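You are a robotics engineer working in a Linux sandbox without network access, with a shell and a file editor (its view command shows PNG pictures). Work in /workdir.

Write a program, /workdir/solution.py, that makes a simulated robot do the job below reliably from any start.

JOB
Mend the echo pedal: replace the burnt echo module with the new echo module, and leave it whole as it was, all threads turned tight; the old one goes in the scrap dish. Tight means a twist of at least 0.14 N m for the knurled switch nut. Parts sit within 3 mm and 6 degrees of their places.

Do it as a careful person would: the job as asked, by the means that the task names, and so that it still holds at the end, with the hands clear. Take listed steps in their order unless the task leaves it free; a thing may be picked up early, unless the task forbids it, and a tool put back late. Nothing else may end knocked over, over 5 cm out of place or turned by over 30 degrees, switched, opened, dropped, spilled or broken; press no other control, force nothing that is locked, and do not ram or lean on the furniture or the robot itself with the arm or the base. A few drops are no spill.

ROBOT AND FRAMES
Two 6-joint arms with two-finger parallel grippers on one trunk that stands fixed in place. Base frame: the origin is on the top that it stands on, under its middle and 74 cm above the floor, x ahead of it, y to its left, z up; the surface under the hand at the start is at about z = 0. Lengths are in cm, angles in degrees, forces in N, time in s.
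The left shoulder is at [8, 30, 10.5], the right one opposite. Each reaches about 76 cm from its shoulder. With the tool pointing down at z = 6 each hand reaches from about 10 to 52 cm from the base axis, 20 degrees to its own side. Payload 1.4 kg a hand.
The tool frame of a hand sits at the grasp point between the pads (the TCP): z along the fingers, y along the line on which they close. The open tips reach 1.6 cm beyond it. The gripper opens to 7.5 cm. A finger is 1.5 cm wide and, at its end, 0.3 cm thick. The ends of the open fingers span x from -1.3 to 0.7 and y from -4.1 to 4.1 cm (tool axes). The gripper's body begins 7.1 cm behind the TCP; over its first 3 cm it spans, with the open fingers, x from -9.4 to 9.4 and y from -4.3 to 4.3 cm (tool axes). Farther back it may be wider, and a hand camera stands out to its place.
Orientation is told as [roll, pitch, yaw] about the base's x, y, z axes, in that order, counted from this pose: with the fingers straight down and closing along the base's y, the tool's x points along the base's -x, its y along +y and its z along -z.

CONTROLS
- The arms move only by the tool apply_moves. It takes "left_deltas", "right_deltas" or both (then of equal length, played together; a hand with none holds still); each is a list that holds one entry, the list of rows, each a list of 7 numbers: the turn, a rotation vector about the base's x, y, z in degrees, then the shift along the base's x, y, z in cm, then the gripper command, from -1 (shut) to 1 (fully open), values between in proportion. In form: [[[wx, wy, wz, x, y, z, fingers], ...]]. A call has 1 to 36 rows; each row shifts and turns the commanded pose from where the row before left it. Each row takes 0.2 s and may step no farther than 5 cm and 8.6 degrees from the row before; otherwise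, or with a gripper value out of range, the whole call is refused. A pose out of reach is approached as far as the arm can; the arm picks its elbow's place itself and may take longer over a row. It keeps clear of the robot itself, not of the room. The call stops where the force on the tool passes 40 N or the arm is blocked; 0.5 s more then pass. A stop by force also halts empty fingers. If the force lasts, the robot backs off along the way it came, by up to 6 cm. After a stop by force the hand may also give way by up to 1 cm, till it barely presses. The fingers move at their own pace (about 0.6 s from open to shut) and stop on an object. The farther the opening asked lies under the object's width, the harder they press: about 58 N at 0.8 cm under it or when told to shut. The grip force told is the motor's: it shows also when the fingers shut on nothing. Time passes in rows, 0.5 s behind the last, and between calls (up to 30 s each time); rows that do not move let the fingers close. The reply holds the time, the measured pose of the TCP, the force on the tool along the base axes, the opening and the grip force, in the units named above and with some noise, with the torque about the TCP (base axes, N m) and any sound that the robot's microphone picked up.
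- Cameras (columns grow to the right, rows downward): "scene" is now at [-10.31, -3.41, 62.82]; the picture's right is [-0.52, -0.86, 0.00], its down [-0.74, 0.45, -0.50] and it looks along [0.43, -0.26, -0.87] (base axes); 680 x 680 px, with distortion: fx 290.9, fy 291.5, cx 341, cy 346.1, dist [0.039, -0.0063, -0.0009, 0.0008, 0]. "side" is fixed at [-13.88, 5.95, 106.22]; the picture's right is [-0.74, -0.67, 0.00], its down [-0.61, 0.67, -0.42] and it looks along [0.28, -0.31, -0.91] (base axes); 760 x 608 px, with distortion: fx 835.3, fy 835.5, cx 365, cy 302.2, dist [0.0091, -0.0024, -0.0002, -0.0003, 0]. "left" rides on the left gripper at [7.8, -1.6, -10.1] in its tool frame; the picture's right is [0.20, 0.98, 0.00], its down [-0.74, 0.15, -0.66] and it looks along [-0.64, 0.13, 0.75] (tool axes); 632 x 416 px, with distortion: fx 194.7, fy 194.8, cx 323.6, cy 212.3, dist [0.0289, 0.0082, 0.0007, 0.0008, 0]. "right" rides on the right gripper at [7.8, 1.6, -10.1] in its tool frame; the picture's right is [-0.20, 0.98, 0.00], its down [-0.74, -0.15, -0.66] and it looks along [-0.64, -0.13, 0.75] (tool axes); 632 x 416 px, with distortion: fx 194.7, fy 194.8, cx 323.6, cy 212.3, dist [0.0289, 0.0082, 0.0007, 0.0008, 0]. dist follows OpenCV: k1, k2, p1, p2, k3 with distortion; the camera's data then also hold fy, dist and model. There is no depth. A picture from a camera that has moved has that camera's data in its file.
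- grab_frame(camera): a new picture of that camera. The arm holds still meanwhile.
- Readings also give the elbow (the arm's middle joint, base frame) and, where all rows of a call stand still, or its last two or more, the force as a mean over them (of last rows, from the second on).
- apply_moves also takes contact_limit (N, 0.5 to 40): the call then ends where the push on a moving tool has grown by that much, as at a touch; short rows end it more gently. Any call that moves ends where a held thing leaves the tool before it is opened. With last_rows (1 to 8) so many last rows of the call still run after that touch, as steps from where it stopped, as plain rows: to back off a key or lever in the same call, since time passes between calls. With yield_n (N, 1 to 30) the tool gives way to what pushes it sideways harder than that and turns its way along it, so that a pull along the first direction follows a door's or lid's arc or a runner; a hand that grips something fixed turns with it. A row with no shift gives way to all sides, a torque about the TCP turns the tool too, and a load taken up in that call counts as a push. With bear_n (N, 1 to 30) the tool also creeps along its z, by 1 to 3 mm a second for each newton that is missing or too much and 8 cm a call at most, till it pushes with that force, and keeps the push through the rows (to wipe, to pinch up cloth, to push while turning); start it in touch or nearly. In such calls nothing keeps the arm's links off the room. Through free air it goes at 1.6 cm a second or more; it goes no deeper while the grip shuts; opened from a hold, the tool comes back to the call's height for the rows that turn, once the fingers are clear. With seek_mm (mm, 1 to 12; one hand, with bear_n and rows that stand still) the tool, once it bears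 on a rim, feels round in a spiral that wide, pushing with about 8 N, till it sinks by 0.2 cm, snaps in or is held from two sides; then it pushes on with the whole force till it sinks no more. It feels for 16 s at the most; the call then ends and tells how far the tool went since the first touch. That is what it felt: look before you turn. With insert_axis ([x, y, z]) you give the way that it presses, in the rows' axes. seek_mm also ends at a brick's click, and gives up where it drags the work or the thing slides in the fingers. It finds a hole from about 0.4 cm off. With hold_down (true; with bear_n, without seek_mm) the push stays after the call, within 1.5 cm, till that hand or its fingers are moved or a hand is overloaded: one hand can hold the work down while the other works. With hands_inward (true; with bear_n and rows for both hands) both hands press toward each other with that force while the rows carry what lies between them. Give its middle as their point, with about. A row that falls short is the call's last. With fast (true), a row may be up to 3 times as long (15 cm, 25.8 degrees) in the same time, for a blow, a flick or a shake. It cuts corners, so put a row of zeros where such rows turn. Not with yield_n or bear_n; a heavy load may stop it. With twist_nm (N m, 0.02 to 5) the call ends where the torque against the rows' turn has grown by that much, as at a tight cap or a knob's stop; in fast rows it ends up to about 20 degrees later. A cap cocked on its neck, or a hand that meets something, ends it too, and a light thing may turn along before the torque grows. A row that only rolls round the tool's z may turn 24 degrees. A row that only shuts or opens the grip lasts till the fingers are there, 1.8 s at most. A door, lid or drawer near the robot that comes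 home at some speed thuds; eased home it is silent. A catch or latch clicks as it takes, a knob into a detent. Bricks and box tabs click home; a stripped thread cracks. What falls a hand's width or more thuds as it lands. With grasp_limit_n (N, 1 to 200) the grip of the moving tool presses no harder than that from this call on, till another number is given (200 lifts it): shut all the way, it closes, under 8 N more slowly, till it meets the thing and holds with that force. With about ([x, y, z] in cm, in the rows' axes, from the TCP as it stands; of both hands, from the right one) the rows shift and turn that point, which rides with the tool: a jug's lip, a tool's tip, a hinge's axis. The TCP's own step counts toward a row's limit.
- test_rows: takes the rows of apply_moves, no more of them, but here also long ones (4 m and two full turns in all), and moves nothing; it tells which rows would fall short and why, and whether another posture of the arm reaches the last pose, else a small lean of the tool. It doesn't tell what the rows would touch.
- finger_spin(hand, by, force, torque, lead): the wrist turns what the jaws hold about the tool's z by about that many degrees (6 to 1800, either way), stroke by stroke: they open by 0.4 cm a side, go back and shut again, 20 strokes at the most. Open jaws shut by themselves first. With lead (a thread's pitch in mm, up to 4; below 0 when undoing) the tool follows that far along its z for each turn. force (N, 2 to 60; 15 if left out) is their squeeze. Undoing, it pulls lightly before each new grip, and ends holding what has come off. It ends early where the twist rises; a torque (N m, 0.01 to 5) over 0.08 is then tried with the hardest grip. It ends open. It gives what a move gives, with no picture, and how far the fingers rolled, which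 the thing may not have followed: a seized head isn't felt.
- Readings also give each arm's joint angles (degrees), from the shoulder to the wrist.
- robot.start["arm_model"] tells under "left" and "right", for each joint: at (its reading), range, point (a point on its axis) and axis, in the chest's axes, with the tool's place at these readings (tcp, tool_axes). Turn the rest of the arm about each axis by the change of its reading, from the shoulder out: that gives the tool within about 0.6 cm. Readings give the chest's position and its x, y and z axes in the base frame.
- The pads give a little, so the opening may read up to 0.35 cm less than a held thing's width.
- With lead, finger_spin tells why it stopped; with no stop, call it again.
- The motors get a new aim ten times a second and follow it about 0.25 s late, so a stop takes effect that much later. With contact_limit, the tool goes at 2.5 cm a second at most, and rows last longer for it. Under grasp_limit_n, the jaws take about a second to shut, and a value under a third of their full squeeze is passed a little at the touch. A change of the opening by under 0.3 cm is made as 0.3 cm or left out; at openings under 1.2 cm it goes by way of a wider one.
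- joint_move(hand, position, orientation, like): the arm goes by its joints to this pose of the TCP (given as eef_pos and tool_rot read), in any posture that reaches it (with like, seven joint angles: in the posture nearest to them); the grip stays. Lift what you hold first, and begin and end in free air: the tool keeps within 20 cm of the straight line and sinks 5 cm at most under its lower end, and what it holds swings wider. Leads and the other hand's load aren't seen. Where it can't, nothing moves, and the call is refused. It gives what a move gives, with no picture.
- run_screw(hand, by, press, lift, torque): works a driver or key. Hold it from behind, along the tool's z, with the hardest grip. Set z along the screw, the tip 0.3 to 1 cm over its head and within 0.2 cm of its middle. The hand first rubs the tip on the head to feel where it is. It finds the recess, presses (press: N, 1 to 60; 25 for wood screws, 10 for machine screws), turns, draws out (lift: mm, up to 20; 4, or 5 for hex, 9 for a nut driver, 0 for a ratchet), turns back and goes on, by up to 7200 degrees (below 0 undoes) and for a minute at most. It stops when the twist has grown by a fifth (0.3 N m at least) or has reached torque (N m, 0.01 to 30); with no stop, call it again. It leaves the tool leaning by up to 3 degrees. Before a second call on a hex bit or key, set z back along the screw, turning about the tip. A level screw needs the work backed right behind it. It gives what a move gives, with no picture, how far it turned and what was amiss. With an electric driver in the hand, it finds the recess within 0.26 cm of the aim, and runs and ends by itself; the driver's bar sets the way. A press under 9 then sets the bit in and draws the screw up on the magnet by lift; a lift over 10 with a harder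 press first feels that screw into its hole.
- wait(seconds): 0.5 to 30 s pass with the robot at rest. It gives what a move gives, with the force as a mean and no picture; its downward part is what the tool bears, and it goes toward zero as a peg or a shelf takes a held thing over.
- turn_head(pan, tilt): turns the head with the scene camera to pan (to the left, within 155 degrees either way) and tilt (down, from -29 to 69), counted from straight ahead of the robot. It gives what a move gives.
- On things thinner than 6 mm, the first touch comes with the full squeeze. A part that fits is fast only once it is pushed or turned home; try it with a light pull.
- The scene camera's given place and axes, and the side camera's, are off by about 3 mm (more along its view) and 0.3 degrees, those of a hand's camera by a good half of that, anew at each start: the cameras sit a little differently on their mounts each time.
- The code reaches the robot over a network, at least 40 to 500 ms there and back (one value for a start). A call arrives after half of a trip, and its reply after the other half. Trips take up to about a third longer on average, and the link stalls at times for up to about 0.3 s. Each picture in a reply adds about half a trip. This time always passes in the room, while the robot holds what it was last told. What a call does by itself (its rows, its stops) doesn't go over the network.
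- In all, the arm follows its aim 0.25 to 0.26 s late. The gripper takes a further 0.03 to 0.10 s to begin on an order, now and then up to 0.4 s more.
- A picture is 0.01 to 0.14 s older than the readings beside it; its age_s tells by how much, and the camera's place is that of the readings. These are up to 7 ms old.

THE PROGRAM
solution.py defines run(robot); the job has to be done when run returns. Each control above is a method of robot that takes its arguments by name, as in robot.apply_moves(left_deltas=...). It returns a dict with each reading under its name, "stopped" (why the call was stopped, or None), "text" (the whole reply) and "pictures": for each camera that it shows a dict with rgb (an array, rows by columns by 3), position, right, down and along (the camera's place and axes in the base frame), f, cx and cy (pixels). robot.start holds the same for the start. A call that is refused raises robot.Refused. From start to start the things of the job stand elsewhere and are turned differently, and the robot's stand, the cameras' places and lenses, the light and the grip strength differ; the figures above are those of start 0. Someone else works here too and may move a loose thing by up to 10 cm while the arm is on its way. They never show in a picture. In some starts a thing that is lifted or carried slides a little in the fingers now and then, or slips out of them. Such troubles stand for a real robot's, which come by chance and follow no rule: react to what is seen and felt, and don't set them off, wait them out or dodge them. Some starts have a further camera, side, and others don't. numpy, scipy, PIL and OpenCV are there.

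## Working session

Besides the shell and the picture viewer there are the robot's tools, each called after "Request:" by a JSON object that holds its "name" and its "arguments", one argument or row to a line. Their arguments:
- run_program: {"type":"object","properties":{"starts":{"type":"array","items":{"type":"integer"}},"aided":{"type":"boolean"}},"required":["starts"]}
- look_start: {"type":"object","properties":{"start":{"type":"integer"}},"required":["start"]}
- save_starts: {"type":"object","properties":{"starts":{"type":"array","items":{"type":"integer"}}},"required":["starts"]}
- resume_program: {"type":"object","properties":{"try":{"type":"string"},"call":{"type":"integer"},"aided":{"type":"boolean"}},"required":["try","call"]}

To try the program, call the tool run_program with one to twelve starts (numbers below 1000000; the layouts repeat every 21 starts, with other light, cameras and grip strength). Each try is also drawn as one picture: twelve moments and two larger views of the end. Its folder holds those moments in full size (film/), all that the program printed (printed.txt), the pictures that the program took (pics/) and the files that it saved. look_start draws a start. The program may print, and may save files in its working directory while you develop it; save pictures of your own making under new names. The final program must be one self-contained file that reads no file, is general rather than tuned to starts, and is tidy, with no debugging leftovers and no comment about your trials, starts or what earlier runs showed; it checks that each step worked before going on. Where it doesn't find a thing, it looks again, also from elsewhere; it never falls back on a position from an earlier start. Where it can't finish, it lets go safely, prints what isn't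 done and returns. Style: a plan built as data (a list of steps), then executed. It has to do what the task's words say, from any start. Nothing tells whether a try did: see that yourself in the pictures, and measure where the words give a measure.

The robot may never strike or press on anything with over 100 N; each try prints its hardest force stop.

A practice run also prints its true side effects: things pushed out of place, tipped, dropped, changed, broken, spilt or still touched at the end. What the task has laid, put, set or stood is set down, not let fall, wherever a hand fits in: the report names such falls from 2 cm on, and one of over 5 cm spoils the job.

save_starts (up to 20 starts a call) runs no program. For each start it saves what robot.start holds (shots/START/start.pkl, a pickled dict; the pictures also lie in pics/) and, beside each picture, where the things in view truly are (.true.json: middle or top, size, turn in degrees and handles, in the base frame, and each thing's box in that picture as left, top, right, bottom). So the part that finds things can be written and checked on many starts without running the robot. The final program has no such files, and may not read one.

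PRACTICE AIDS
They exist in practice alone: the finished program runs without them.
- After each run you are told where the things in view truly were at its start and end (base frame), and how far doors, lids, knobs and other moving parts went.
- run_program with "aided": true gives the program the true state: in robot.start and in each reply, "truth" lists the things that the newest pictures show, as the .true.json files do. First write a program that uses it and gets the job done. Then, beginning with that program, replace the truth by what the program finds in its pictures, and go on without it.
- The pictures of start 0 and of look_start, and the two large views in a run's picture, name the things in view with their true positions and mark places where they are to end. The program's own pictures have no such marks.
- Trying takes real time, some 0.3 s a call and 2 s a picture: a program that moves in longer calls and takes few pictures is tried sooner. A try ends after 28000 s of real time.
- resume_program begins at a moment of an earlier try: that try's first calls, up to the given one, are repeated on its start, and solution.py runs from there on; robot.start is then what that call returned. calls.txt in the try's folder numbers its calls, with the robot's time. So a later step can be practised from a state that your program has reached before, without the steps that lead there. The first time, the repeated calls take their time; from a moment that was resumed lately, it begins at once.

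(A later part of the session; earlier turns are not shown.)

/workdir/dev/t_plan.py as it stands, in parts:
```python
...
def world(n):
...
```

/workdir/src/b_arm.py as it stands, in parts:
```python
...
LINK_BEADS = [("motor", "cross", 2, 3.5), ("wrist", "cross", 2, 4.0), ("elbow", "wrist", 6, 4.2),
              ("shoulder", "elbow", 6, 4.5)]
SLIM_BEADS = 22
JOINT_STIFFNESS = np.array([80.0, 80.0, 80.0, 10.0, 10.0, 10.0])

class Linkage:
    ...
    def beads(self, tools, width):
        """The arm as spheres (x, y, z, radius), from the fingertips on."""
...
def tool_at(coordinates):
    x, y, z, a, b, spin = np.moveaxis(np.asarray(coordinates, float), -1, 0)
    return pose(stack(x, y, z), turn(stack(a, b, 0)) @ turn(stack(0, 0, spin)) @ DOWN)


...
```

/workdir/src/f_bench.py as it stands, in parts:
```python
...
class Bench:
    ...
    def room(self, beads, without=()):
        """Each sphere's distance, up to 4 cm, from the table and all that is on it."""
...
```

```bash
cd /workdir; cat src/e_rig.py src/f_bench.py
```

```text
from d_things import *

# ---------------------------------------------------------------- the robot and what is known of its errors

PLAY = 0.3
FLOOR_SPREAD = spread_of(0.02, 0.02, 0.02, 0.12, 0.12, 0.12)


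class Belief:
    """A Kalman estimate: for each arm six steady joint errors, six from play and the tool's length,
    then the pedal's x, y and yaw."""

    def __init__(self):
        self.mean = np.zeros(29)
        self.cov = spread_of(*([1.8] * 6 + [PLAY] * 6 + [0.25]) * 2, 1, 1, 1)
        self.mean[[12, 25]] = -0.25

    def drift(self, slots, travel):
        """Joints that travel lose their play's state, and their steady errors wander a little."""
        keep = np.ones(29)
        keep[slots[6:12]] = np.exp(-travel / 6)
        self.mean *= keep
        self.cov *= np.outer(keep, keep)
        self.cov[slots[:12], slots[:12]] += np.r_[0.0008 * travel, PLAY ** 2 * (1 - keep[slots[6:12]] ** 2)]

    def jolt(self, shift, swing):
        self.cov[26:, 26:] += spread_of(shift, shift, swing)

    def put_pedal(self, frame):
        self.mean[26:] = frame[0, 3], frame[1, 3], yaw_of(frame)
        self.cov[26:], self.cov[:, 26:] = 0, 0
        self.jolt(0.6, 2.0)

    def learn(self, slopes, spread, step, information):
        cross = self.cov @ slopes.T
        self.mean += cross @ np.linalg.solve(spread, step)
        self.cov -= cross @ information @ np.linalg.solve(np.eye(6) + spread @ information, cross.T)
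        self.cov = (self.cov + self.cov.T) / 2


class Hand:
    """read: the tool's pose by the motors; command: where they aim; tool: where it is thought to be."""

    def __init__(self, rig, side, first_slot, start):
        self.rig, self.side, self.slots = rig, side, np.arange(first_slot, first_slot + 13)
        chest = pose(start["chest position"], np.array(start["chest axes"], float).T)
        self.link = Linkage(start["arm_model"][side], chest)
        self.read, self.part, self.pressing = None, None, False
        self.note(start)
        self.command, self.opening = self.read, self.width
        self.told_mount = inv(self.read) @ View(start["pictures"][side]).told
        self.mount, self.mounts = self.told_mount, []

    def note(self, reply):
        angles = Rotation.from_euler("xyz", reply[self.side + "_tool_rot"], degrees=True)
        self.arrive(pose(reply[self.side + "_eef_pos"], angles.as_matrix() @ DOWN))
        self.width = reply[self.side + "_width"]
        self.force = np.array(reply.get(self.side + "_mean force", reply[self.side + "_force"]))
        self.moment = np.array(reply[self.side + "_moment"])

    def arrive(self, read):
        if self.read is not None:
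            travel = np.abs(self.link.posture(read)["q"] - self.link.posture(self.read)["q"])
            self.rig.belief.drift(self.slots, np.maximum(travel - 0.1, 0))
        self.read = read

    def true(self, read):
        errors = self.rig.belief.mean[self.slots]
        return self.link.bend(read, errors[:6] + errors[6:12]) @ pose((0, 0, errors[12]))

    def aim(self, tool):
        errors = self.rig.belief.mean[self.slots]
        return self.link.bend(tool @ pose((0, 0, -errors[12])), -errors[:6] - errors[6:12])

    @property
    def tool(self):
        return self.true(self.read)

    def slopes(self, frame):
        """How a frame that rides on the tool steps, in its own axes, with each entry of the belief."""
        tool, out = self.tool, np.zeros((6, 29))
        jacobian = self.link.jacobian(tool)
        steps = np.column_stack([jacobian, jacobian, np.r_[tool[:3, 2], 0, 0, 0]])
        steps[:3] += np.cross(np.radians(steps[3:].T), frame[:3, 3] - tool[:3, 3]).T
        out[:, self.slots] = np.kron(np.eye(2), frame[:3, :3].T) @ steps
        return out

    def beads(self, tools=None, width=None):
        """The arm and what it holds as spheres."""
        tools = self.tool if tools is None else tools
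        beads = self.link.beads(tools, self.width if width is None else width)
        return np.concatenate([beads, placed(tools @ self.part.frame, self.part.beads)], -2) if self.part else beads

    def fit_mount(self, view):
        """Finds the camera's place on the hand from the outline of the empty, open fingers."""
        if self.part is None and self.opening > 2.4 and self.width > self.opening - 0.2 and len(self.mounts) < 7:
            fit = fit_edges(view, finger_lines(self.width), inv(self.mount), spread_of(0.3, 0.3, 0.3, 0.1, 0.1, 0.1),
                            reaches=(8, 6, 4, 3, 2, 2), expected=inv(self.told_mount))
            log("mount", self.side, fit.match, gap(inv(fit.frame), self.told_mount))  # dev
            if fit.match > 0.75:
                self.mounts.append(gap(inv(fit.frame), self.told_mount))
                self.mount = nudge(self.told_mount, np.median(self.mounts, 0))

    def follow(self, aims, **limits):
        """Leads the command through poses, one row each; gives the reason of a stop, if any."""
        for first in range(0, len(aims), 36):
            rows = []
            for aim in aims[first:first + 36]:
                step, self.command = gap(aim, self.command), aim
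                rows.append([*map(float, step[[3, 4, 5, 0, 1, 2]]), float(min(self.opening / 3.75 - 1, 1))])
            reply = self.rig.call("apply_moves", **{self.side + "_deltas": [rows]}, **limits)
            if reply["stopped"] or "out of reach" in reply["text"]:
                self.command = self.read
                if not limits:
                    raise Trouble(f"the {self.side} hand was stopped: {reply['stopped'] or 'out of reach'}")
                return reply["stopped"] or "out of reach"
        return None

    def glide(self, goals, pace=2.5):
        """Moves through free air along straight lines to true poses, at pace cm a row."""
        corners = np.array([self.link.coordinates(tool) for tool in [self.true(self.command), *goals]])
        points = []
        for a, b in zip(corners, corners[1:]):
            count = int(np.ceil(max(norm(b[:3] - a[:3]) / pace, (norm(b[3:5] - a[3:5]) + abs(b[5] - a[5])) / 7.5)))
            points += list(np.linspace(a, b, count + 1)[1:])
        if points:
            self.follow(self.aim(tool_at(points)))
        self.command = self.read

    def settle(self, goal, tolerance=0.05, rounds=4):
        """Works off what is left between the tool and a goal in free air."""
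        for _ in range(rounds):
            step = gap(self.aim(goal), self.read)
            if norm(step[:3]) < tolerance and norm(step[3:]) < 14 * tolerance + 0.2:
                break
            self.shift(0.85 * step, int(max(norm(step[:3]) / 1.0, norm(step[3:]) / 5)) + 1)
            self.command = self.read
        log("settled", self.side, gap(goal, self.tool))  # dev

    def shift(self, step, rows=1, **limits):
        """Steps the command on, wherever the tool is; for moves in touch with something."""
        step = np.r_[step, np.zeros(6 - len(step))]
        return self.follow(nudge(self.command, np.outer(np.arange(1, rows + 1) / rows, step)), **limits)

    def ease(self):
        """Brings the command back to the tool, so that it no longer presses."""
        lead = gap(self.read, self.command)
        if norm(lead[:3]) > 0.3 or norm(lead[3:]) > 2:
            self.shift(lead, int(max(norm(lead[:3]) / 0.8, norm(lead[3:]) / 3)) + 1)
        self.command = self.read

    def grip(self, opening, **limits):
        self.opening = opening
        self.follow([self.command], **limits)


class Rig:
    def __init__(self, robot):
        self.robot, self.belief = robot, Belief()
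        self.hands = [Hand(self, side, 13 * k, robot.start) for k, side in enumerate(("left", "right"))]
        self.heard = ""

    def other(self, hand):
        return self.hands[hand is self.hands[0]]

    def call(self, control, **arguments):
        try:
            reply = getattr(self.robot, control)(**arguments)
        except self.robot.Refused as refusal:
            raise Trouble(f"{control} was refused: {refusal}") from refusal
        if "left_eef_pos" in reply:
            for hand in self.hands:
                hand.note(reply)
        self.heard += "".join(line for line in reply["text"].splitlines() if line.startswith("heard"))
        return reply
from e_rig import *

# ---------------------------------------------------------------- the bench: looking, finding and free room

CELL, GRID_CORNER = 0.25, np.array([1.0, -62.0])
GRID = stack(*np.meshgrid(np.arange(180), np.arange(496), indexing="ij")) * CELL + GRID_CORNER
CLUTTER_HEIGHT = 5.0
LOOSE_SPREAD = spread_of(0.8, 0.8, 0.02, 0.3, 0.3, 8.0)
FIXED_CAMERA_SPREAD = spread_of(1.0, 1.0, 0.5, 0.5, 0.5, 6.0)


def cells(points):
    index = np.round((points[..., :2] - GRID_CORNER) / CELL).astype(int)
    return tuple(np.moveaxis(np.clip(index, 0, np.array(GRID.shape[:2]) - 1), -1, 0))


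def distances(mask):
    """For each cell, the distance (cm) to the nearest one of the mask."""
    return np.minimum(cv2.distanceTransform((~mask).astype(np.uint8), cv2.DIST_L2, 5), 400) * CELL


class Sight:
    """A picture, with the arms as they stood in it."""

    def __init__(self, rig, name, picture=None):
        self.view = View(picture or rig.call("grab_frame", camera=name)["pictures"][name])
        self.hand = next((hand for hand in rig.hands if hand.side == name), None)
        self.arms = Balls(np.vstack([hand.beads() for hand in rig.hands if hand is not self.hand]))
        if self.hand:
            self.hand.arrive(self.view.told @ inv(self.hand.told_mount))
            self.hand.fit_mount(self.view)
            self.fingers = [(solid, inv(self.hand.mount), 0.12) for solid in gripper(self.hand.width)]

    @property
    def camera(self):
        return self.hand.tool @ self.hand.mount if self.hand else self.view.told


class Bench:
    def __init__(self, rig):
        self.rig, self.belief, self.parts = rig, rig.belief, make_parts()
        self.pedal, self.leaflet = Pedal(self.parts), Leaflet()
        self.spares, self.scrap = Dish("spares dish", (-0.37, 0.55, 0.22)), Dish("scrap dish", (0.37, 0.29, 0.2))
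        self.fixtures = blocks_of([Prism(circle(5.5), 0, 4), Prism(circle(3.6), 0, 14)]
                                  + [Prism(circle(4.2, hand.link.base[:2]), 0, 8) for hand in rig.hands])
        self.wood, self.clutter = np.zeros((2,) + GRID.shape[:2], bool)
        self.from_clutter = distances(self.clutter)

    # what stands where

    def frame_of(self, thing):
        if thing is self.pedal:
            return None if thing.frame is None else flat(*self.belief.mean[26:28], 0, self.belief.mean[28])
        if getattr(thing, "hand", None):
            return thing.hand.tool @ thing.frame
        return self.frame_of(self.pedal) @ thing.seat if getattr(thing, "seated", False) else thing.frame

    def obstacles(self, without=()):
        """The frame and the blocks of each thing that stands on the table."""
        things = [self.leaflet, self.spares, self.scrap, self.pedal]
        things += [part for part in self.parts.values() if not part.hand and (self.pedal.frame is not None)]
        known = [(self.frame_of(thing), thing.blocks) for thing in things if thing not in without]
        return [(np.eye(4), self.fixtures)] + [entry for entry in known if entry[0] is not None]

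    def room(self, beads, without=()):
        """Each sphere's distance, up to 4 cm, from the table and all that is on it."""
        points, radii = beads[..., :3].reshape(-1, 3), beads[..., 3].ravel()
        over_clutter = np.hypot(self.from_clutter[cells(points)], np.maximum(points[:, 2] - CLUTTER_HEIGHT, 0))
        room = np.minimum(np.minimum(points[:, 2], over_clutter) - radii, 4.0)
        for frame, blocks in self.obstacles(without):
            local, corners = carry(inv(frame), points), np.vstack([block.corners for block in blocks])
            outside = np.maximum(corners.min(0) - local, local - corners.max(0)).max(1)
            near = np.flatnonzero(outside - radii < room)
            for block in blocks if len(near) else ():
                room[near] = np.minimum(room[near], block.distance(local[near]) - radii[near])
        return room.reshape(beads.shape[:-1])

    def support(self, frame):
        """The height of what a part at this place stands on."""
        dishes = [dish for dish in (self.spares, self.scrap) if dish.frame is not None]
        within = any(np.all(np.abs(carry(inv(dish.frame), frame[:3, 3])[:2]) < dish.size[:2] / 2) for dish in dishes)
        return DISH_FLOOR if within else 0.0

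    # looking

    def blockers(self, sight, thing=None, grow=0.0):
        """What may hide a thing in a sight."""
        back, own = inv(sight.camera), [thing]
        own += [part for part in self.parts.values() if part.seated and thing is self.pedal]
        found = [(sight.arms, back, 0.3 + grow)]
        found += [(block, back @ frame, grow) for frame, blocks in self.obstacles(own) for block in blocks]
        if sight.hand:
            found += sight.fingers
            held = sight.hand.part
            if held and held is not thing:
                found += [(block, inv(sight.hand.mount) @ held.frame, 0.1) for block in held.blocks]
        return found

    def survey_map(self, sight, height, thing=None, grow=0.0):
        """The table's cells as a sight shows them at a height: tints against the wood's, and which are seen."""
        points = carry(inv(sight.camera), stack(*np.moveaxis(GRID, -1, 0), height))
        pixels = sight.view.project(points)
        coarse = points[::2, ::2]
        seen = unhidden(coarse.reshape(-1, 3), self.blockers(sight, thing, grow)).reshape(coarse.shape[:2])
        seen = seen.repeat(2, 0).repeat(2, 1) & sight.view.inside(pixels) & (points[..., 2] > 0.4 * norm(points, -1))
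        tints = sight.view.tints(pixels)[..., :2]
        wood = seen & (norm(tints - WOOD, -1) < 0.25) & (GRID[..., 0] < 30)
        return tints - (np.median(tints[wood], 0) if wood.sum() > 200 else WOOD), seen

    def chart(self, sight):
        """Adds what a fixed camera shows of bare table and of other people's things."""
        tints, seen = self.survey_map(sight, 0.0, grow=0.8)
        plain = norm(cv2.GaussianBlur(tints, (0, 0), 1.0), -1) < 0.13
        self.wood |= seen & plain
        self.clutter = (self.clutter | seen) & ~self.wood
        solid = cv2.morphologyEx(self.clutter.astype(np.uint8), cv2.MORPH_OPEN, np.ones((7, 7), np.uint8))
        self.from_clutter = distances(solid.astype(bool) & (GRID[..., 0] > 12))

    def spot(self, sight, thing):
        """Looks all over a sight for a thing, by its colour and then by its edges; tells if it was found."""
        tints, seen = self.survey_map(sight, 0.8 * thing.size[2], thing)
        mask = (seen & (norm(tints - thing.tint[:2], -1) < thing.tint[2])).astype(np.uint8)
        count, labels = cv2.connectedComponents(cv2.morphologyEx(mask, cv2.MORPH_CLOSE, np.ones((3, 3), np.uint8)))
        shares = np.bincount(labels.ravel(), minlength=count)[1:] * CELL ** 2 / thing.size[:2].prod()
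        back, blockers, fits = inv(sight.camera), self.blockers(sight, thing), []
        spread = FIXED_CAMERA_SPREAD + (spread_of(0, 0, 0.5, 2, 2, 0) if sight.hand else 0)
        for label in [k + 1 for k in np.argsort(np.abs(np.log(shares)))[:4] if 0.3 < shares[k] < 3.5]:
            (x, y), (length, width), yaw = cv2.minAreaRect(GRID[labels == label].astype(np.float32))
            step = 90 if np.ptp(thing.size[:2]) < 3 else 180
            yaw += 90 * (width > length)
            for yaw in np.arange(yaw, yaw + thing.period, step) if np.ptp(thing.size[:2]) else [yaw]:
                frame = flat(x, y, self.support(flat(x, y)) if isinstance(thing, Part) else 0, yaw)
                fits.append(search(sight.view, thing.shape, back @ frame, 0.7 + 0.12 * thing.size[0],
                                   20 * bool(np.ptp(thing.size[:2])), spread, blockers, 2))
        top = stack(*np.meshgrid(*[np.linspace(-0.4, 0.4, 7)] * 2), 0).reshape(-1, 3) * thing.size
        fits = [fit for fit in fits if fit.match > 0.65 and self.in_view(fit, thing) > 0.55
                and mask[cells(carry(sight.camera @ fit.frame, top))].mean() > 0.3]
        log("spot", thing.name, [(f.match, f.seen, (sight.camera @ f.frame)[:3, 3]) for f in fits])  # dev
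        if fits:
            self.put(thing, sight.camera @ max(fits, key=lambda fit: fit.match * fit.seen).frame)
        return bool(fits)

    def spot_leaflet(self, sight):
        self.leaflet.frame = None
        back, blockers = inv(sight.camera), self.blockers(sight, self.leaflet)
        fits = [search(sight.view, self.leaflet.shape, back @ flat(42, y, 0, -90), (6, 8), 20,
                       FIXED_CAMERA_SPREAD, blockers) for y in range(-40, 41, 10)]
        fit = max(fits, key=lambda fit: fit.match * np.sqrt(fit.seen))
        log("leaflet", fit.match, fit.seen, (sight.camera @ fit.frame)[:3, 3])  # dev
        if fit.match > 0.55:
            self.put(self.leaflet, sight.camera @ fit.frame)
        return fit.match > 0.55

    @staticmethod
    def in_view(fit, thing):
        return fit.seen / max(visible_edges(thing.shape, fit.frame)[2].sum(), 1)

    def put(self, thing, frame):
        thing.frame = flat(*frame[:2, 3], self.support(frame) if isinstance(thing, Part) else 0, yaw_of(frame))
        if thing is self.pedal:
            self.belief.put_pedal(thing.frame)

    def measure(self, sight, thing, own, least=0.6):
        """Fits a thing near where it is expected in a hand's picture, and learns the hands' errors from that.
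        own: how far it may have moved by itself. Gives its frame in the camera's axes, or None."""
        frame = self.frame_of(thing)
        slopes = -sight.hand.slopes(frame)
        if thing is self.pedal:
            slopes[:2, 26:28], slopes[5, 28] = frame[:2, :2].T, 1
        elif getattr(thing, "hand", None):
            slopes += thing.hand.slopes(frame)
        spread = slopes @ self.belief.cov @ slopes.T + own + FLOOR_SPREAD
        start = expected = inv(sight.camera) @ frame
        sigma, blockers = np.sqrt(np.diag(spread)), self.blockers(sight, thing)
        if sigma[:2].max() > 0.2:
            swing = 2.5 * sigma[5] * bool(np.ptp(thing.size[:2]))
            start = search(sight.view, thing.shape, expected, 2.5 * sigma[:2].max(), swing, spread, blockers).frame
        fit = fit_edges(sight.view, thing.shape, start, spread, blockers, (5, 4, 3, 2, 2, 2), expected)
        step = own_gap(fit.frame, expected)
        surprise = step @ np.linalg.solve(spread, step)
        log("measure", sight.hand.side, thing.name, fit.match, int(fit.seen), surprise, step)  # dev
        trace(sight, thing.shape, fit, blockers)  # dev
        if fit.match < least or fit.seen < 5 * thing.size[0] or surprise > 45:
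            return None
        self.belief.learn(slopes, spread, step, fit.information / 3)
        return fit.frame

    def see_pedal(self, sight, leeway=((0.01, 0.05), (0.3, 2.0), (1.5, 8.0))):
        """Tells whether the pedal was seen; it is sought ever farther from where it was."""
        before = self.belief.cov.copy()
        for shift, swing in leeway:
            self.belief.jolt(shift, swing)
            if self.measure(sight, self.pedal, 0, 0.62) is not None:
                return True
        self.belief.cov = before
        return False

    def see_loose(self, sight, thing, spread=LOOSE_SPREAD):
        frame = self.measure(sight, thing, spread)
        if frame is not None:
            self.put(thing, sight.camera @ frame)
        return frame is not None
```

```bash
cd /workdir; cat src/g_plan.py dev/t_plan.py dev/t_spot.py dev/devlog.py dev/ov.py; cat solution.py
```

```text
from f_bench import *

# ---------------------------------------------------------------- choosing poses and ways

IMPOSSIBLE = 30.0
PAD = 0.6
TIP_CORNERS = np.array([(x, y, TIP) for x in (0.7, -0.46) for y in (0.27, -0.27)])
CHANCE = np.random.default_rng(0)


def crowding(margin, scale):
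    """A cost that fades as a margin grows, and is forbidding below zero."""
    return np.where(margin > 0, np.exp(-np.maximum(margin, 0) / scale), IMPOSSIBLE - 3 * margin / scale)


def minimise(cost, low, high, count=600, rounds=6):
    """The best of random tries within bounds, drawn ever closer round the good ones; and its cost."""
    low, high = np.array(low, float), np.array(high, float)
    tries = CHANCE.uniform(low, high, (2 * count, len(low)))
    costs = cost(*tries.T)
    for k in range(rounds):
        best = np.argsort(costs)[:max(count // (8 << k), 4)]
        fresh = tries[CHANCE.choice(best, count // 2)]
        fresh = np.clip(fresh + CHANCE.normal(0, 0.1 * 0.65 ** k, fresh.shape) * (high - low), low, high)
        tries, costs = np.vstack([tries[best], fresh]), np.r_[costs[best], cost(*fresh.T)]
    return tries[np.argmin(costs)], costs.min()


def grasp_of(part, yaw, pitch, along=0.0):
    """The tool's pose in a part's axes, and the width that it shuts on."""
    choice = np.round(np.asarray(yaw) / 360 * len(part.spans)).astype(int) % len(part.spans)
    tool = pose(rotation=turn(stack(0, pitch, 0)) @ DOWN) @ pose((0, 0, PAD - TIP))
    height = part.pinch - carry(tool, TIP_CORNERS)[..., 2].min(-1)
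    return flat(along, 0, height, choice * 360 / len(part.spans)) @ tool, part.spans[choice]


def fingertip_on(x, y, z, lean_x, lean_y, spin):
    """The pose at which the shut fingers touch a level surface at a point."""
    tool = tool_at(stack(0, 0, 0, lean_x, lean_y, spin))
    corners = carry(tool, TIP_CORNERS)
    middle = corners.mean(-2)
    return flat(x - middle[..., 0], y - middle[..., 1], z - corners[..., 2].min(-1)) @ tool


def opening_for(part, span):
    return np.minimum(span + (1.7 if part.size[0] > 4 else 0.9), 7.5)


class Planner:
    def __init__(self, bench):
        self.bench, self.rig, self.pedal = bench, bench.rig, bench.pedal

    def strain(self, hand, tools, width, without=()):
        """A cost for the nearness of joint stops and of things at each of the poses."""
        room = self.bench.room(hand.link.beads(tools, width), without)
        return (2 * crowding(hand.link.freedom(hand.aim(tools)) - 4, 6)
                + crowding(room[..., :SLIM_BEADS].min(-1), 0.05) + 0.3 * np.exp(-room[..., :SLIM_BEADS].clip(0) / 0.15).sum(-1)
                + 2 * crowding(room[..., SLIM_BEADS:].min(-1) - 0.5, 0.7))

    def grasp_strain(self, hand, part, frames, yaw, pitch, along):
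        grasp, span = grasp_of(part, yaw, pitch, along)
        cost = (pitch / 22) ** 2 + (along / 4) ** 2
        for frame in frames:
            cost = cost + self.strain(hand, frame @ grasp, opening_for(part, span), [part])
            cost = cost + crowding(hand.link.freedom(hand.aim(raised(frame @ grasp, 3 + part.clear))) - 4, 4)
        return cost

    def grasp(self, part, frames, upright=False):
        """The hand, grasp and span that suit a part at all of these frames, or None."""
        reach, lean = max(part.size[0] / 2 - 4.5, 0), 0 if upright else 35
        options = [(*minimise(lambda *a: self.grasp_strain(hand, part, frames, *a), (-180, -lean, -reach),
                              (180, lean, reach), 200, 4), hand) for hand in self.rig.hands]
        choice, cost, hand = min(options, key=lambda option: option[1])
        log("grasp", part.name, hand.side, choice, cost)  # dev
        return (hand, *grasp_of(part, *choice)) if cost < IMPOSSIBLE else None

    def hold_strain(self, holder, tools, width, x, y, lean_x, lean_y, spin):
        """The same cost for a hand that holds the pedal down while the other passes through tools."""
        top = COVER_Z if self.bench.parts["cover"].seated else BOARD_Z
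        hold = self.bench.frame_of(self.pedal) @ fingertip_on(x, y, top, lean_x, lean_y, spin)
        worker = self.rig.other(holder)
        own, read = holder.link.beads(hold, 0.0)[:, 18:], holder.link.beads(holder.aim(hold), 0.0)[:, 18:]
        apart = np.min([np.minimum(bead_gap(own, worker.link.beads(tool, width)[:, 10:]),
                                   bead_gap(read, worker.link.beads(worker.aim(tool), width)[:, 18:]))
                        for tool in tools], 0)
        lean = np.hypot(lean_x, lean_y)
        return (self.strain(holder, raised(hold, 0.45), 0.3) + 4 * crowding(apart - 1.3, 0.7) + (lean / 35) ** 4
                + crowding(holder.link.freedom(holder.aim(raised(hold, 4))) - 4, 4) + (y / 2) ** 4), hold

    def pair(self, cost, low, high):
        """The worker and the numbers that suit a cost of both hands best."""
        low, high = [*low, -7.1, -1.9, -45, -45, -180], [*high, 7.1, 1.9, 45, 45, 180]
        for count in (600, 2000):
            options = [(*minimise(lambda *a: cost(hand, *a)[0], low, high, count, 8), hand) for hand in self.rig.hands]
            choice, value, hand = min(options, key=lambda option: option[1])
            log("pair", hand.side, choice, value)  # dev
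            if value < IMPOSSIBLE:
                hold = cost(hand, *choice[:, None])[1][0]
                return hand, choice[:-5], inv(self.bench.frame_of(self.pedal)) @ hold
        raise Trouble("no way to bring both hands to the pedal")

    def pull(self, part):
        """The worker, its grasp and span, and the other hand's pose on the pedal, for pulling a part off."""
        frame, at = self.bench.frame_of(part), part.seat[0, 3]

        def cost(hand, yaw, pitch, x, y, *lean):
            grasp, span = grasp_of(part, yaw, pitch)
            tools = [raised(frame @ grasp, height) for height in (0, 4)]
            strain, hold = self.hold_strain(self.rig.other(hand), tools, opening_for(part, span), x, y, *lean)
            lever = np.max([(8 - at) / (8 - x), (8 + at) / (8 + x), 2.8 / (2.8 - np.abs(y))], 0)
            return strain + self.grasp_strain(hand, part, [frame], yaw, pitch, 0.0) + 1.2 * lever ** 2, hold

        hand, choice, hold = self.pair(cost, (-180, -35), (180, 35))
        return hand, *grasp_of(part, *choice), hold

    def screwing(self, nut):
        """The worker, the least and most yaw of its strokes in the nut's seat, and the other hand's pose."""
        frame = self.bench.frame_of(self.pedal) @ nut.seat

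        def cost(hand, middle, sweep, *holding):
            grasps = [grasp_of(nut, middle + share * sweep, 0 * middle) for share in (-0.5, -0.17, 0.17, 0.5)]
            tools, width = [frame @ grasp for grasp, _ in grasps], opening_for(nut, nut.spans[0])
            strain, hold = self.hold_strain(self.rig.other(hand), tools, width, *holding)
            rolls = [hand.link.posture(tool)["q"][:, 5] for tool in (tools[0], tools[-1])]
            strain += np.max([self.strain(hand, raised(tool, 0.3), width, [nut]) for tool in tools], 0)
            return strain + IMPOSSIBLE * (np.abs(np.abs(rolls[1] - rolls[0]) - sweep) > 30) + 500 / sweep, hold

        hand, (middle, sweep), hold = self.pair(cost, (-180, 60), (180, 160))
        return hand, middle - sweep / 2, middle + sweep / 2, hold

    def free_room(self, part):
        """For each cell, the distance to the nearest place that is not known to be bare table."""
        points = stack(*np.moveaxis(GRID[::2, ::2], -1, 0), 0.5, 0)
        taken = self.bench.room(points, [part]) < 0.25
        wood = cv2.morphologyEx(self.bench.wood.astype(np.uint8), cv2.MORPH_CLOSE, np.ones((5, 5), np.uint8))
        return distances(taken.repeat(2, 0).repeat(2, 1) | (wood == 0))

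    def place(self, hand, part, low, high, liking):
        """Where to set a held part down: liking gives the frames and own costs for x, y and yaw."""
        def cost(*numbers):
            frames, own = liking(*numbers)
            tools, width = frames @ inv(part.frame), opening_for(part, hand.width)
            lifted = crowding(hand.link.freedom(hand.aim(raised(tools, 4))) - 4, 4)
            return own + self.strain(hand, raised(tools, 0.1), width) + lifted

        choice, value = minimise(cost, low, high)
        log("place", part.name, choice, value)  # dev
        return liking(*choice[:, None])[0][0] if value < IMPOSSIBLE else None

    def parking(self, hand, part, next_place):
        """A bare spot for a held part, near where it goes next."""
        free, reach = self.free_room(part), 1.0 if part.size[0] > 4 else 1.7
        tool_yaw = hand.link.coordinates(hand.tool)[5] - yaw_of(self.bench.frame_of(part))

        def liking(x, y, yaw):
            frames = flat(x, y, 0, yaw - tool_yaw)
            room = free[cells(carry(frames, part.beads[:, :3]))].min(-1) - 0.4
            own = 3 * crowding(room - reach, 0.8) + norm(frames[:, :2, 3] - next_place[:2, 3], 1) / 8
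            return frames, own + (wrap(yaw - tool_yaw - yaw_of(next_place), part.period or 1) / 90) ** 2

        return self.place(hand, part, (7, -55, -180), (38, 55, 180), liking)

    def in_dish(self, hand, part, dish):
        def liking(x, y, yaw):
            return dish.frame @ flat(x, y, DISH_FLOOR, yaw), (x / 2) ** 2 + (y / 1.5) ** 2

        return self.place(hand, part, (-2.2, -1.2, -180), (2.2, 1.2, 180), liking)

    def route(self, hand, goal, width):
        """Corners of a way through free air to a goal."""
        start, end = hand.link.coordinates(hand.tool), hand.link.coordinates(goal)
        other = self.rig.other(hand).beads()[10:]
        scale = np.array([1, 1, 1, 0.15, 0.15, 0.12])
        steps = int(np.clip(norm((end - start) * scale) / 2.5, 5, 22))

        def corners(height, x, y, share):
            first, last = (stack(*point[:2], np.maximum(point[2], height), *point[3:]) for point in (start, end))
            middle = (first + last) / 2 + stack(x, y, 0, *np.outer(end[3:] - start[3:], share))
            return np.stack(np.broadcast_arrays(start, first, middle, last, end), 1)

        def margins(points):
            tools = tool_at(points)
            beads = hand.beads(tools, width)
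            return np.stack([self.bench.room(beads).min(-1), bead_gap(beads[..., 10:, :], other) / 2,
                             hand.link.freedom(hand.aim(tools)) / 4], -1)

        at_ends = margins(np.array([start, end]))

        def cost(*numbers):
            way = corners(*numbers)
            points = np.concatenate([np.linspace(way[:, k], way[:, k + 1], count + 1, axis=1)[:, 1:]
                                     for k, count in enumerate((2, steps, steps, 2))], 1)
            wanted = np.minimum(*(margin + 0.15 * norm((points - point) * scale, -1)[..., None] - 0.15
                                  for margin, point in zip(at_ends, (start, end))))
            short = (np.minimum(wanted, 1.3) - margins(points)).max((1, 2)).clip(0)
            length = norm(np.diff(way, axis=1) * scale, -1).sum(1)
            return 40 * short + length / 30 + way[:, 2, 2] * (0.3 if hand.part else 0.02), short

        heights = np.arange(min(start[2], end[2]), 18.5, 1.0)
        numbers = stack(heights, 0, 0, 0)
        costs, short = cost(*numbers.T)
        choice = numbers[np.argmin(costs)]
        if short[np.argmin(costs)] > 0.1:
            detour, value = minimise(lambda *a: cost(*a)[0], (heights[0], -18, -18, -0.5), (18, 18, 18, 0.5), 60, 4)
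            choice = detour if value < costs.min() else choice
        short = cost(*choice[:, None])[1][0]
        log("route", hand.side, choice, short)  # dev
        return tool_at(corners(*choice[:, None])[0, 1:]) if short < 0.6 else None
from t_spot import *
from g_plan import *
def world(n):
    r=Fake(n); rig=Rig(r); b=Bench(rig); s=Sight(rig,'scene',r.start['pictures']['scene']); t=T[n]
    b.spot_leaflet(s); p=t['echo pedal base']; b.put(b.pedal,flat(*p['centre'][:2],0,p['yaw']))
    for k in (n%21,n%21+21):
        if k in T:
            m=T[k].get('new echo module'); sc=T[k].get('scrap dish')
            if m: b.put(b.spares,flat(*m['centre'][:2],0,m['yaw'])); b.put(b.parts['new module'],b.spares.frame)
            if sc: b.put(b.scrap,flat(*(sc.get('top') or sc['centre'])[:2],0,sc['yaw']))
    b.chart(s); return rig,b,Planner(b)
if __name__=='__main__':
  for n in [int(a) for a in sys.argv[1:]] or range(21):
    rig,b,pl=world(n); P=b.parts; print(n,fmt(b.pedal.frame[:2,3]),fmt(yaw_of(b.pedal.frame))); devlog.OUT[0]=sys.stdout; t0=time.time()
    def tryit(f,*a):
        try: return f(*a)
        except Trouble as e: print('   TROUBLE',e)
    for k in (3,2,1):
        tryit(pl.pull,P[f'knob {k}']); P[f'knob {k}'].seated=False; b.pedal.assemble()
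    tryit(pl.screwing,P['nut']); P['nut'].seated=False
    pl.grasp(P['cover'],[b.frame_of(P['cover'])]); P['cover'].seated=False; b.pedal.assemble()
    tryit(pl.pull,P['burnt module']); P['burnt module'].seated=False
    m=P['new module']
    if m.frame is not None: pl.grasp(m,[m.frame,b.frame_of(b.pedal)@m.seat])
    print('  time',round(time.time()-t0,1)); devlog.OUT[0]=None
import devlog, pickle, sys, time
from f_bench import *
T=pickle.load(open('/workdir/tmp/truth.pkl','rb'))
class Fake:
    class Refused(Exception): pass
    def __init__(s,n): s.start=pickle.load(open(f'/workdir/shots/{n}/start.pkl','rb'))
def err(f,t,per):
    if f is None: return 'NONE'
    if t is None: return '?'+fmt(f[:2,3])
    c=t.get('centre') or t['top']; return fmt(np.r_[f[:2,3]-c[:2],wrap(yaw_of(f)-t['yaw'],per)].round(1)).replace('0 ',' ').replace('0]',']')
if __name__=='__main__':
  if len(sys.argv)>1: devlog.OUT[0]=sys.stdout
  for n in [int(a) for a in sys.argv[1:]] or range(40):
    t0=time.time(); r=Fake(n); rig=Rig(r); b=Bench(rig); s=Sight(rig,'scene',r.start['pictures']['scene'])
    b.spot_leaflet(s); t1=time.time()
    for th in (b.pedal,b.spares,b.scrap,b.parts['new module']): b.spot(s,th)
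    t=T[n]
    print(n,'L',err(b.leaflet.frame,t.get('echo pedal leaflet'),360),'P',err(b.pedal.frame,t.get('echo pedal base'),360),'Sp',err(b.spares.frame,t.get('spares dish'),180),'Sc',err(b.scrap.frame,t.get('scrap dish'),180),'M',err(b.parts['new module'].frame,t.get('new echo module'),180),round(t1-t0,1),round(time.time()-t1,1))
import builtins, numpy as np, sys
np.set_printoptions(precision=2,suppress=True,linewidth=250)
OUT=[None]
def fmt(a):
    if isinstance(a,(float,np.floating)): return f'{a:.2f}'
    if isinstance(a,np.ndarray): return '['+' '.join(fmt(x) for x in a)+']'
    if isinstance(a,(list,tuple)): return '('+' '.join(fmt(x) for x in a)+')'
    return str(a)
def log(*a):
    if OUT[0]: print(*[fmt(x) for x in a],file=OUT[0],flush=True)
builtins.log=log; builtins.trace=lambda *a:None; builtins.fmt=fmt
sys.path.insert(0,'/workdir/src')
import devlog, sys
from f_bench import *
sys.path.insert(0,'/workdir/tmp')
from mont import mont
def overlay(v,items,sc=4,pad=12,box=None,gamma=1,rad=12):
    pts=[]
    for shape,T,bl in items:
        p,d,w=visible_edges(shape,T,bl); pts.append(v.project(carry(T,p)))
    al=np.vstack(pts); al=al[v.inside(al)]
    if box is None:
        if len(al)==0: al=np.array([[0,0],v.size])
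        x0,y0=np.maximum(al.min(0)-pad,0).astype(int); x1,y1=(al.max(0)+pad).astype(int)
    else: x0,y0,x1,y1=box
    im=cv2.resize(v.rgb[y0:y1,x0:x1,::-1],None,fx=sc,fy=sc,interpolation=cv2.INTER_CUBIC)
    if gamma!=1: im=(255*(im/255.)**gamma).astype(np.uint8)
    for k,p in enumerate(pts):
        for u in p[v.inside(p)]: cv2.circle(im,tuple((((u-[x0,y0]+0.5)*sc-0.5)*16).astype(int)),rad,[(0,0,255),(255,0,255),(0,255,0),(255,255,0)][k%4],-1,cv2.LINE_AA,4)
    return im
def show(ims,cols,width=1400):
    m=mont(ims,cols)
    if m.shape[1]>width: m=cv2.resize(m,None,fx=width/m.shape[1],fy=width/m.shape[1],interpolation=cv2.INTER_AREA)
    cv2.imwrite('/workdir/tmp/v.png',m)
import sys; sys.path.insert(0,'/workdir/dev')
from ex3 import *
def run(robot):
    e=X.resume(robot,'/workdir/runs/015_start8/state355.pkl'); h='right'; w='left'
    try:
        e.to(h,tool(22,-24,10.5,60),it=0); e.to(h,tool(21,-26,9,0),it=0); e.to(h,tool(21,-26,3.6,0),it=1); e.tr(); e.rel(h,(0,0,-1.0),n=4); e.tr(); e.pic(h); e.rel(h,w=7.5); e.rel(h,(0,0,7)); e.pic(h); e.tr()
        e.at(h,tool(3,0,10,90),it=0,w=3.6); e.pic(h); e.at(h,tool(3.2,0,6.5,90),it=1); e.pic(h); e.mark()
        e.at(h,tool(3.2,3,7,90),it=0); e.pic(h)
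        e.at(h,tool(-3.2,3,7,90),it=0); e.pic(h)
        e.at(h,tool(0,0,7.5,180),it=0); e.pic(h)
        e.at(h,tool(-4,0,7.5,180),it=0); e.pic(h)
        e.at(h,tool(3,0,7.5,135),it=0); e.pic(h)
        e.at(h,tool(3,0,7.5,45),it=0); e.pic(h)
        e.at(h,tool(6,0,7.5,0),it=0); e.pic(h)
        e.at(h,tool(3.2,0,7.5,90),it=0); e.mark(); e.p(e.tru['burnt echo module'])
    finally: e.save()
```

View /workdir/start0/pics/000_scene.png

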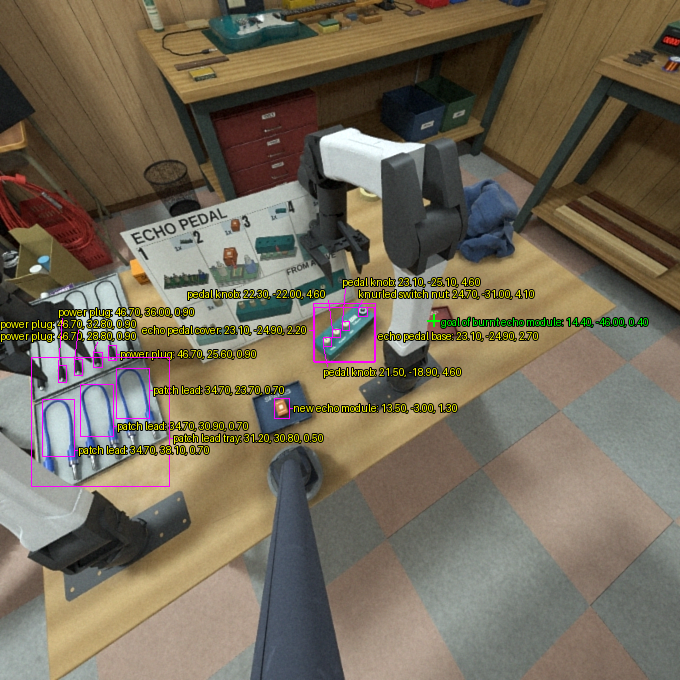

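```bash
cd /workdir; python - <<'E'
import re
p='src/b_arm.py'; s=open(p).read()
s=s.replace('SLIM_BEADS = 22\n','SLIM_BEADS, UPPER_ARM_BEADS = 22, 6\n')
open(p,'w').write(s)
E
cd dev; python - <<'E'
from t_plan import *
rig,b,pl=world(0)
h=rig.hands[1]
bd=h.link.beads(tool_at([22,-20,10,0,0,0]),3.0)
print(np.c_[bd,b.room(bd)][-20:])
E
```

```text
[[ 26.4  -20.    26.5    3.1    4.  ]
 [ 14.2  -18.4   20.1    2.     4.  ]
 [ 17.2  -19.02  21.2    1.2    4.  ]
 [ 20.   -19.59  22.     1.2    4.  ]
 [ 32.05 -17.24  26.63   3.5    4.  ]
 [ 29.22 -18.62  26.63   3.5    4.  ]
 [ 26.39 -20.01  34.04   4.     4.  ]
 [ 26.39 -20.01  30.33   4.     4.  ]
 [  3.85 -31.04  36.54   4.2    4.  ]
 [  7.6  -29.2   36.12   4.2    4.  ]
 [ 11.36 -27.36  35.7    4.2    4.  ]
 [ 15.12 -25.52  35.29   4.2    4.  ]
 [ 18.88 -23.68  34.87   4.2    4.  ]
 [ 22.64 -21.84  34.45   4.2    4.  ]
 [  7.79 -29.11  10.5    4.5   -2.  ]
 [  7.13 -29.43  14.84   4.5    2.34]
 [  6.47 -29.75  19.18   4.5    4.  ]
 [  5.82 -30.07  23.52   4.5    4.  ]
 [  5.16 -30.4   27.86   4.5    4.  ]
 [  4.5  -30.72  32.2    4.5    4.  ]]
```

```bash
cd /workdir; python - <<'E'
p='src/b_arm.py'; s=open(p).read()
s=s.replace('SLIM_BEADS, UPPER_ARM_BEADS = 22, 6\n','SLIM_BEADS = 22\n').replace('("shoulder", "elbow", 6, 4.5)','("elbow", "shoulder", 4, 4.6)')
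open(p,'w').write(s)
E
cd dev; timeout 560 python t_plan.py 2>&1 | cut -c1-110
```

```text
0 [23.10 -24.90] -75.00
pair right [-14.22 8.17 -3.73 -1.30 9.13 -35.09 -81.84] 6.90
pair right [2.54 20.24 -4.53 -1.00 17.62 -29.04 -88.51] 6.66
pair left [28.48 -28.05 -1.83 -0.75 5.62 33.14 -53.86] 6.06
pair right [51.96 155.22 -7.10 -0.94 -5.13 -20.47 100.34] 3.81
grasp cover right [141.68 0.00 -0.09] 0.16
pair right [15.02 8.14 -0.86 -1.03 6.44 -29.12 -83.71] 6.44
grasp new module right [-180.00 -3.30 0.00] 0.34
  time 6.6
1 [13.10 -10.90] -133.00
pair right [109.55 20.69 2.23 -0.73 34.98 4.05 -4.41] 5.38
pair left [167.34 18.72 -1.37 0.16 10.08 32.83 -85.37] 5.03
pair right [102.90 17.24 -2.48 -0.74 25.51 17.78 27.16] 4.11
pair right [-113.37 159.84 -7.10 -1.07 2.07 -26.35 105.37] 3.98
grasp cover right [-180.00 -1.89 -0.06] 0.09
pair right [89.45 25.21 -0.87 -1.00 19.86 -36.75 -52.48] 10.00
grasp new module right [158.57 -6.47 0.00] 0.37
  time 7.2
2 [19.80 11.90] -31.00
pair left [-32.99 6.12 -3.50 -1.25 29.92 -18.46 162.83] 6.31
pair left [-125.74 1.09 1.12 -0.08 10.49 31.83 68.79] 5.25
pair left [-125.45 9.69 -1.77 0.75 14.03 26.24 70.72] 3.96
pair left [2.99 158.88 -5.92 -1.18 33.42 -4.11 153.77] 4.57
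grasp cover left [23.76 -1.71 0.00] 0.09
pair right [17.50 8.26 -0.94 -1.02 19.76 -21.44 -67.40] 4.99
grasp new module left [34.31 -2.15 0.00] 0.54
  time 6.9
3 [23.10 -16.60] -70.00
pair right [1.04 6.77 -3.66 -1.31 20.67 -24.42 -64.16] 6.02
pair left [108.93 22.91 -1.13 -0.47 30.17 15.76 8.76] 6.02
pair left [102.96 15.39 -2.21 -0.77 18.28 26.16 59.97] 4.54
pair right [77.73 159.45 -5.09 0.81 -12.80 -29.02 102.73] 4.50
grasp cover right [-152.36 -0.79 -0.07] 0.10
pair right [12.08 25.98 -2.00 -1.33 9.21 -14.36 -93.21] 7.39
grasp new module right [154.32 -4.22 0.00] 0.32
  time 7.0
4 [23.40 -19.70] -61.00
pair right [-35.50 21.91 -1.18 0.74 -26.20 -29.27 83.59] 6.16
pair left [-44.43 -24.54 0.98 -0.72 7.74 34.10 -54.87] 6.46
pair left [-122.33 14.48 -2.07 -0.16 11.18 30.96 82.33] 4.62
pair right [72.80 159.88 -7.10 -1.31 5.73 -22.18 -95.72] 3.76
grasp cover right [-125.67 0.02 -0.10] 0.12
pair right [28.35 8.26 -2.63 1.43 -20.41 -31.28 84.50] 8.67
grasp new module right [-180.00 -4.52 0.00] 0.36
  time 6.7
5 [23.90 -15.90] -112.00
pair right [45.77 16.42 -1.29 -0.69 31.27 -25.71 -57.12] 5.83
pair left [12.36 -30.89 1.12 -0.62 8.27 30.52 58.97] 7.01
pair left [34.96 -28.91 -1.62 0.78 -6.88 31.78 81.06] 5.82
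pair right [128.07 159.83 -7.10 -0.95 8.58 -23.93 118.31] 3.82
grasp cover right [-145.02 -1.68 -0.05] 0.08
pair right [178.65 -25.65 -1.62 -1.19 21.37 -35.73 -61.72] 8.87
grasp new module right [-180.00 -4.47 0.00] 0.32
  time 6.7
6 [23.10 2.20] -120.00
pair left [91.20 2.55 2.64 -0.86 15.73 34.55 -69.54] 5.85
pair right [89.57 14.83 0.40 -0.84 29.16 12.76 16.03] 5.04
pair left [178.59 6.53 -2.15 -0.75 21.72 22.55 -117.15] 3.71
pair right [-157.97 160.00 -7.10 -0.73 5.53 -22.23 109.84] 3.75
grasp cover left [32.24 -2.56 -0.05] 0.13
pair right [-174.35 -21.80 -1.40 -1.15 38.27 -19.45 168.65] 8.98
grasp new module left [34.62 -5.40 0.00] 0.43
  time 6.8
7 [13.70 13.10] -94.00
pair left [85.83 17.06 1.76 -0.86 38.25 8.80 -121.94] 6.24
pair left [76.94 11.34 1.08 -0.55 27.62 17.13 -89.97] 5.36
pair left [137.88 16.00 -1.59 0.88 -9.86 27.81 101.40] 4.60
pair right [140.04 136.69 -7.10 -0.86 0.44 -24.23 109.70] 4.60
grasp cover left [-32.19 -1.83 0.08] 0.10
pair right [-113.35 22.46 -0.78 0.98 -24.49 -14.35 64.55] 8.10
grasp new module left [-16.40 6.50 0.00] 0.82
  time 7.4
8 [24.30 -7.70] -77.00
pair right [33.19 18.84 -1.21 -0.86 18.31 -29.36 -78.45] 5.70
pair left [-99.28 14.03 1.10 0.63 2.54 31.89 93.87] 5.57
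pair left [104.08 11.18 -1.77 -0.25 20.11 26.56 67.95] 4.56
pair right [114.78 146.51 -7.10 0.80 9.30 -25.39 -83.67] 4.33
grasp cover right [180.00 -1.83 -0.02] 0.10
pair right [13.11 15.99 -1.15 -1.04 24.25 -21.36 -71.04] 5.83
grasp new module right [150.94 -6.98 0.00] 0.38
  time 7.2
9 [16.40 13.50] -88.00
pair left [-93.59 14.27 2.65 0.89 -22.33 24.50 109.34] 5.20
pair left [113.87 13.11 0.82 -0.97 6.46 32.98 75.95] 5.43
pair left [170.63 21.45 -1.90 -0.83 13.95 23.87 -101.17] 4.51
pair right [148.31 147.40 -6.50 -1.52 1.31 -25.17 117.40] 4.67
grasp cover left [40.39 -1.77 0.07] 0.10
pair right [-84.50 22.19 -0.53 1.15 -19.80 -26.97 73.23] 9.17
grasp new module left [-10.38 -4.08 0.00] 0.45
  time 7.2
10 [15.50 -16.60] -88.00
pair right [17.44 7.44 -3.63 -1.31 29.16 -18.13 -53.76] 6.46
pair left [-96.75 16.73 1.02 0.65 -8.07 28.61 108.33] 5.12
pair left [-99.15 13.84 -1.77 0.18 -9.96 29.00 102.62] 4.37
pair right [78.18 154.30 -4.78 -0.18 18.93 -22.20 -91.26] 4.83
grasp cover right [-175.66 -2.09 -0.18] 0.12
pair right [28.78 14.14 -0.95 -1.02 16.42 -22.01 -76.38] 5.28
grasp new module right [-141.72 -4.44 0.00] 0.33
  time 7.3
11 [17.20 10.70] -65.00
pair left [-111.42 15.50 2.53 0.69 -3.76 32.62 88.45] 5.45
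pair left [-109.41 9.83 1.06 0.05 -13.41 28.63 97.99] 4.89
pair left [-103.70 10.68 -1.97 0.78 -9.18 26.43 98.51] 3.80
pair right [144.38 158.66 -7.09 -0.84 13.63 -20.41 -107.38] 4.14
grasp cover left [-34.95 -2.10 0.03] 0.08
pair left [21.28 3.47 -1.81 -1.23 41.20 -13.65 -165.99] 7.97
grasp new module left [35.50 12.58 0.00] 1.64
  time 7.0
12 [20.50 -10.80] -134.00
pair right [99.40 24.05 2.23 -0.93 34.54 5.09 -15.30] 5.98
pair left [171.69 12.28 0.77 -0.82 22.32 19.12 -117.38] 4.44
pair right [109.07 5.23 -2.11 -0.79 31.32 14.53 40.68] 4.19
pair right [-144.26 153.89 -7.09 -1.12 15.02 -22.66 102.30] 4.11
grasp cover right [119.52 -1.98 -0.03] 0.08
pair right [-164.52 12.19 5.25 -1.26 39.05 9.93 -9.24] 8.01
grasp new module left [41.85 -8.91 0.00] 0.72
  time 6.9
13 [14.90 -8.50] -108.00
pair right [85.15 26.67 2.57 -0.84 33.61 -2.01 -24.53] 6.03
pair right [91.24 18.08 1.52 -1.15 30.68 -2.03 7.24] 5.69
pair left [136.86 17.13 -1.94 0.66 -7.04 28.13 96.34] 4.32
pair right [151.20 159.25 -7.10 -0.06 -1.05 -26.25 101.08] 3.91
grasp cover right [107.66 -1.91 -0.08] 0.08
pair right [114.11 23.82 -1.04 -1.04 29.45 4.28 -43.66] 8.67
grasp new module left [-14.63 -8.03 0.00] 0.49
  time 6.7
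14 [21.30 -21.40] -77.00
pair left [-23.37 -34.05 2.87 -0.96 27.34 25.74 33.51] 7.65
pair right [26.12 12.48 -4.69 -0.99 22.98 -27.52 -65.90] 5.95
pair left [113.23 21.64 -1.85 0.05 15.73 23.90 57.12] 4.97
pair right [92.74 160.00 -7.10 1.17 4.39 -26.65 96.34] 3.94
grasp cover right [134.74 -0.66 -0.14] 0.14
pair right [-20.70 16.05 -0.99 -1.13 8.68 -27.34 -89.00] 6.05
grasp new module right [180.00 -4.12 0.00] 0.34
  time 6.3
15 [20.90 -11.60] -64.00
pair right [14.88 13.12 -3.64 -1.30 25.45 -16.90 -59.54] 6.17
pair left [-111.99 10.09 0.83 0.97 3.98 30.50 87.96] 4.76
pair left [-109.88 23.68 -1.44 0.73 -8.70 17.99 101.83] 4.60
pair right [114.34 155.15 -7.10 -1.08 6.36 -27.86 90.20] 4.21
grasp cover right [121.60 -1.07 -0.06] 0.09
pair right [180.00 -31.00 -1.37 -0.63 33.45 -16.12 -97.79] 8.07
grasp new module right [-138.28 -7.54 0.00] 0.41
  time 6.5
16 [21.70 16.00] -122.00
pair left [88.17 8.54 2.61 -0.77 15.30 31.33 -76.20] 5.59
pair left [-166.25 5.73 0.96 -1.00 9.38 28.17 -104.22] 4.25
pair left [-162.23 9.53 -2.04 -0.78 6.86 26.18 -97.27] 3.53
pair right [-126.30 152.62 -7.08 0.90 0.11 -20.62 -137.92] 4.88
grasp cover left [-48.52 -0.34 0.06] 0.11
pair left [-171.68 13.96 5.58 -1.44 21.85 29.00 -97.06] 8.72
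grasp new module left [160.97 2.62 0.00] 0.43
  time 6.5
17 [15.20 -11.10] -129.00
pair right [107.08 13.40 2.05 -0.91 36.26 12.96 6.63] 5.88
pair right [85.54 18.41 1.17 -1.08 28.20 12.20 12.71] 5.22
pair left [93.82 -6.49 -0.67 -1.06 5.80 25.70 -65.13] 4.36
pair right [-162.99 143.70 -7.10 0.94 2.97 -24.84 100.54] 4.17
grasp cover right [166.33 -1.84 -0.08] 0.09
pair right [93.63 27.07 -0.89 -1.01 25.03 -2.98 -45.39] 8.94
grasp new module right [180.00 -6.15 0.00] 0.35
  time 7.3
18 [13.60 -9.20] -136.00
pair right [112.38 18.80 2.73 -0.06 31.99 11.56 11.28] 5.78
pair right [94.86 18.36 0.87 -0.97 29.73 1.56 9.57] 5.11
pair left [-180.00 19.75 -1.70 -0.71 -3.76 26.19 -62.71] 4.50
pair right [-149.32 153.96 -7.10 -0.80 12.94 -20.22 113.51] 3.93
grasp cover right [-151.11 -1.90 -0.09] 0.09
pair right [-152.35 13.89 5.40 -1.39 31.74 16.37 -3.25] 8.84
grasp new module right [161.33 -7.34 0.00] 0.39
  time 7.5
19 [23.90 11.00] -80.00
pair left [112.31 19.28 1.82 -0.42 33.47 20.65 -112.34] 5.62
pair left [67.99 7.83 0.63 -0.91 39.01 4.22 -105.90] 5.94
pair left [139.97 14.88 -2.02 0.82 -9.83 30.50 102.32] 4.30
pair right [148.99 155.07 -7.09 1.08 7.50 -23.69 105.89] 4.21
grasp cover left [-42.42 -2.22 -0.03] 0.09
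pair right [-157.88 -27.85 -2.66 1.46 -10.48 -32.28 89.33] 9.50
grasp new module left [-1.35 16.94 0.00] 2.92
  time 6.7
20 [18.60 -21.10] -58.00
pair right [-24.64 9.92 -3.82 -1.36 1.20 -27.91 -84.62] 6.60
pair left [-11.25 -34.24 1.11 0.99 26.10 21.85 48.07] 7.74
pair left [92.71 20.07 -1.82 -0.87 15.29 27.08 57.00] 5.13
pair right [63.15 149.78 -6.98 1.20 -3.88 -24.72 -113.42] 4.03
grasp cover right [174.85 0.06 -0.21] 0.24
pair right [-4.15 -1.33 -2.00 -1.35 6.96 -38.50 -93.56] 8.84
grasp new module right [177.87 -4.90 0.00] 0.40
  time 6.9
```

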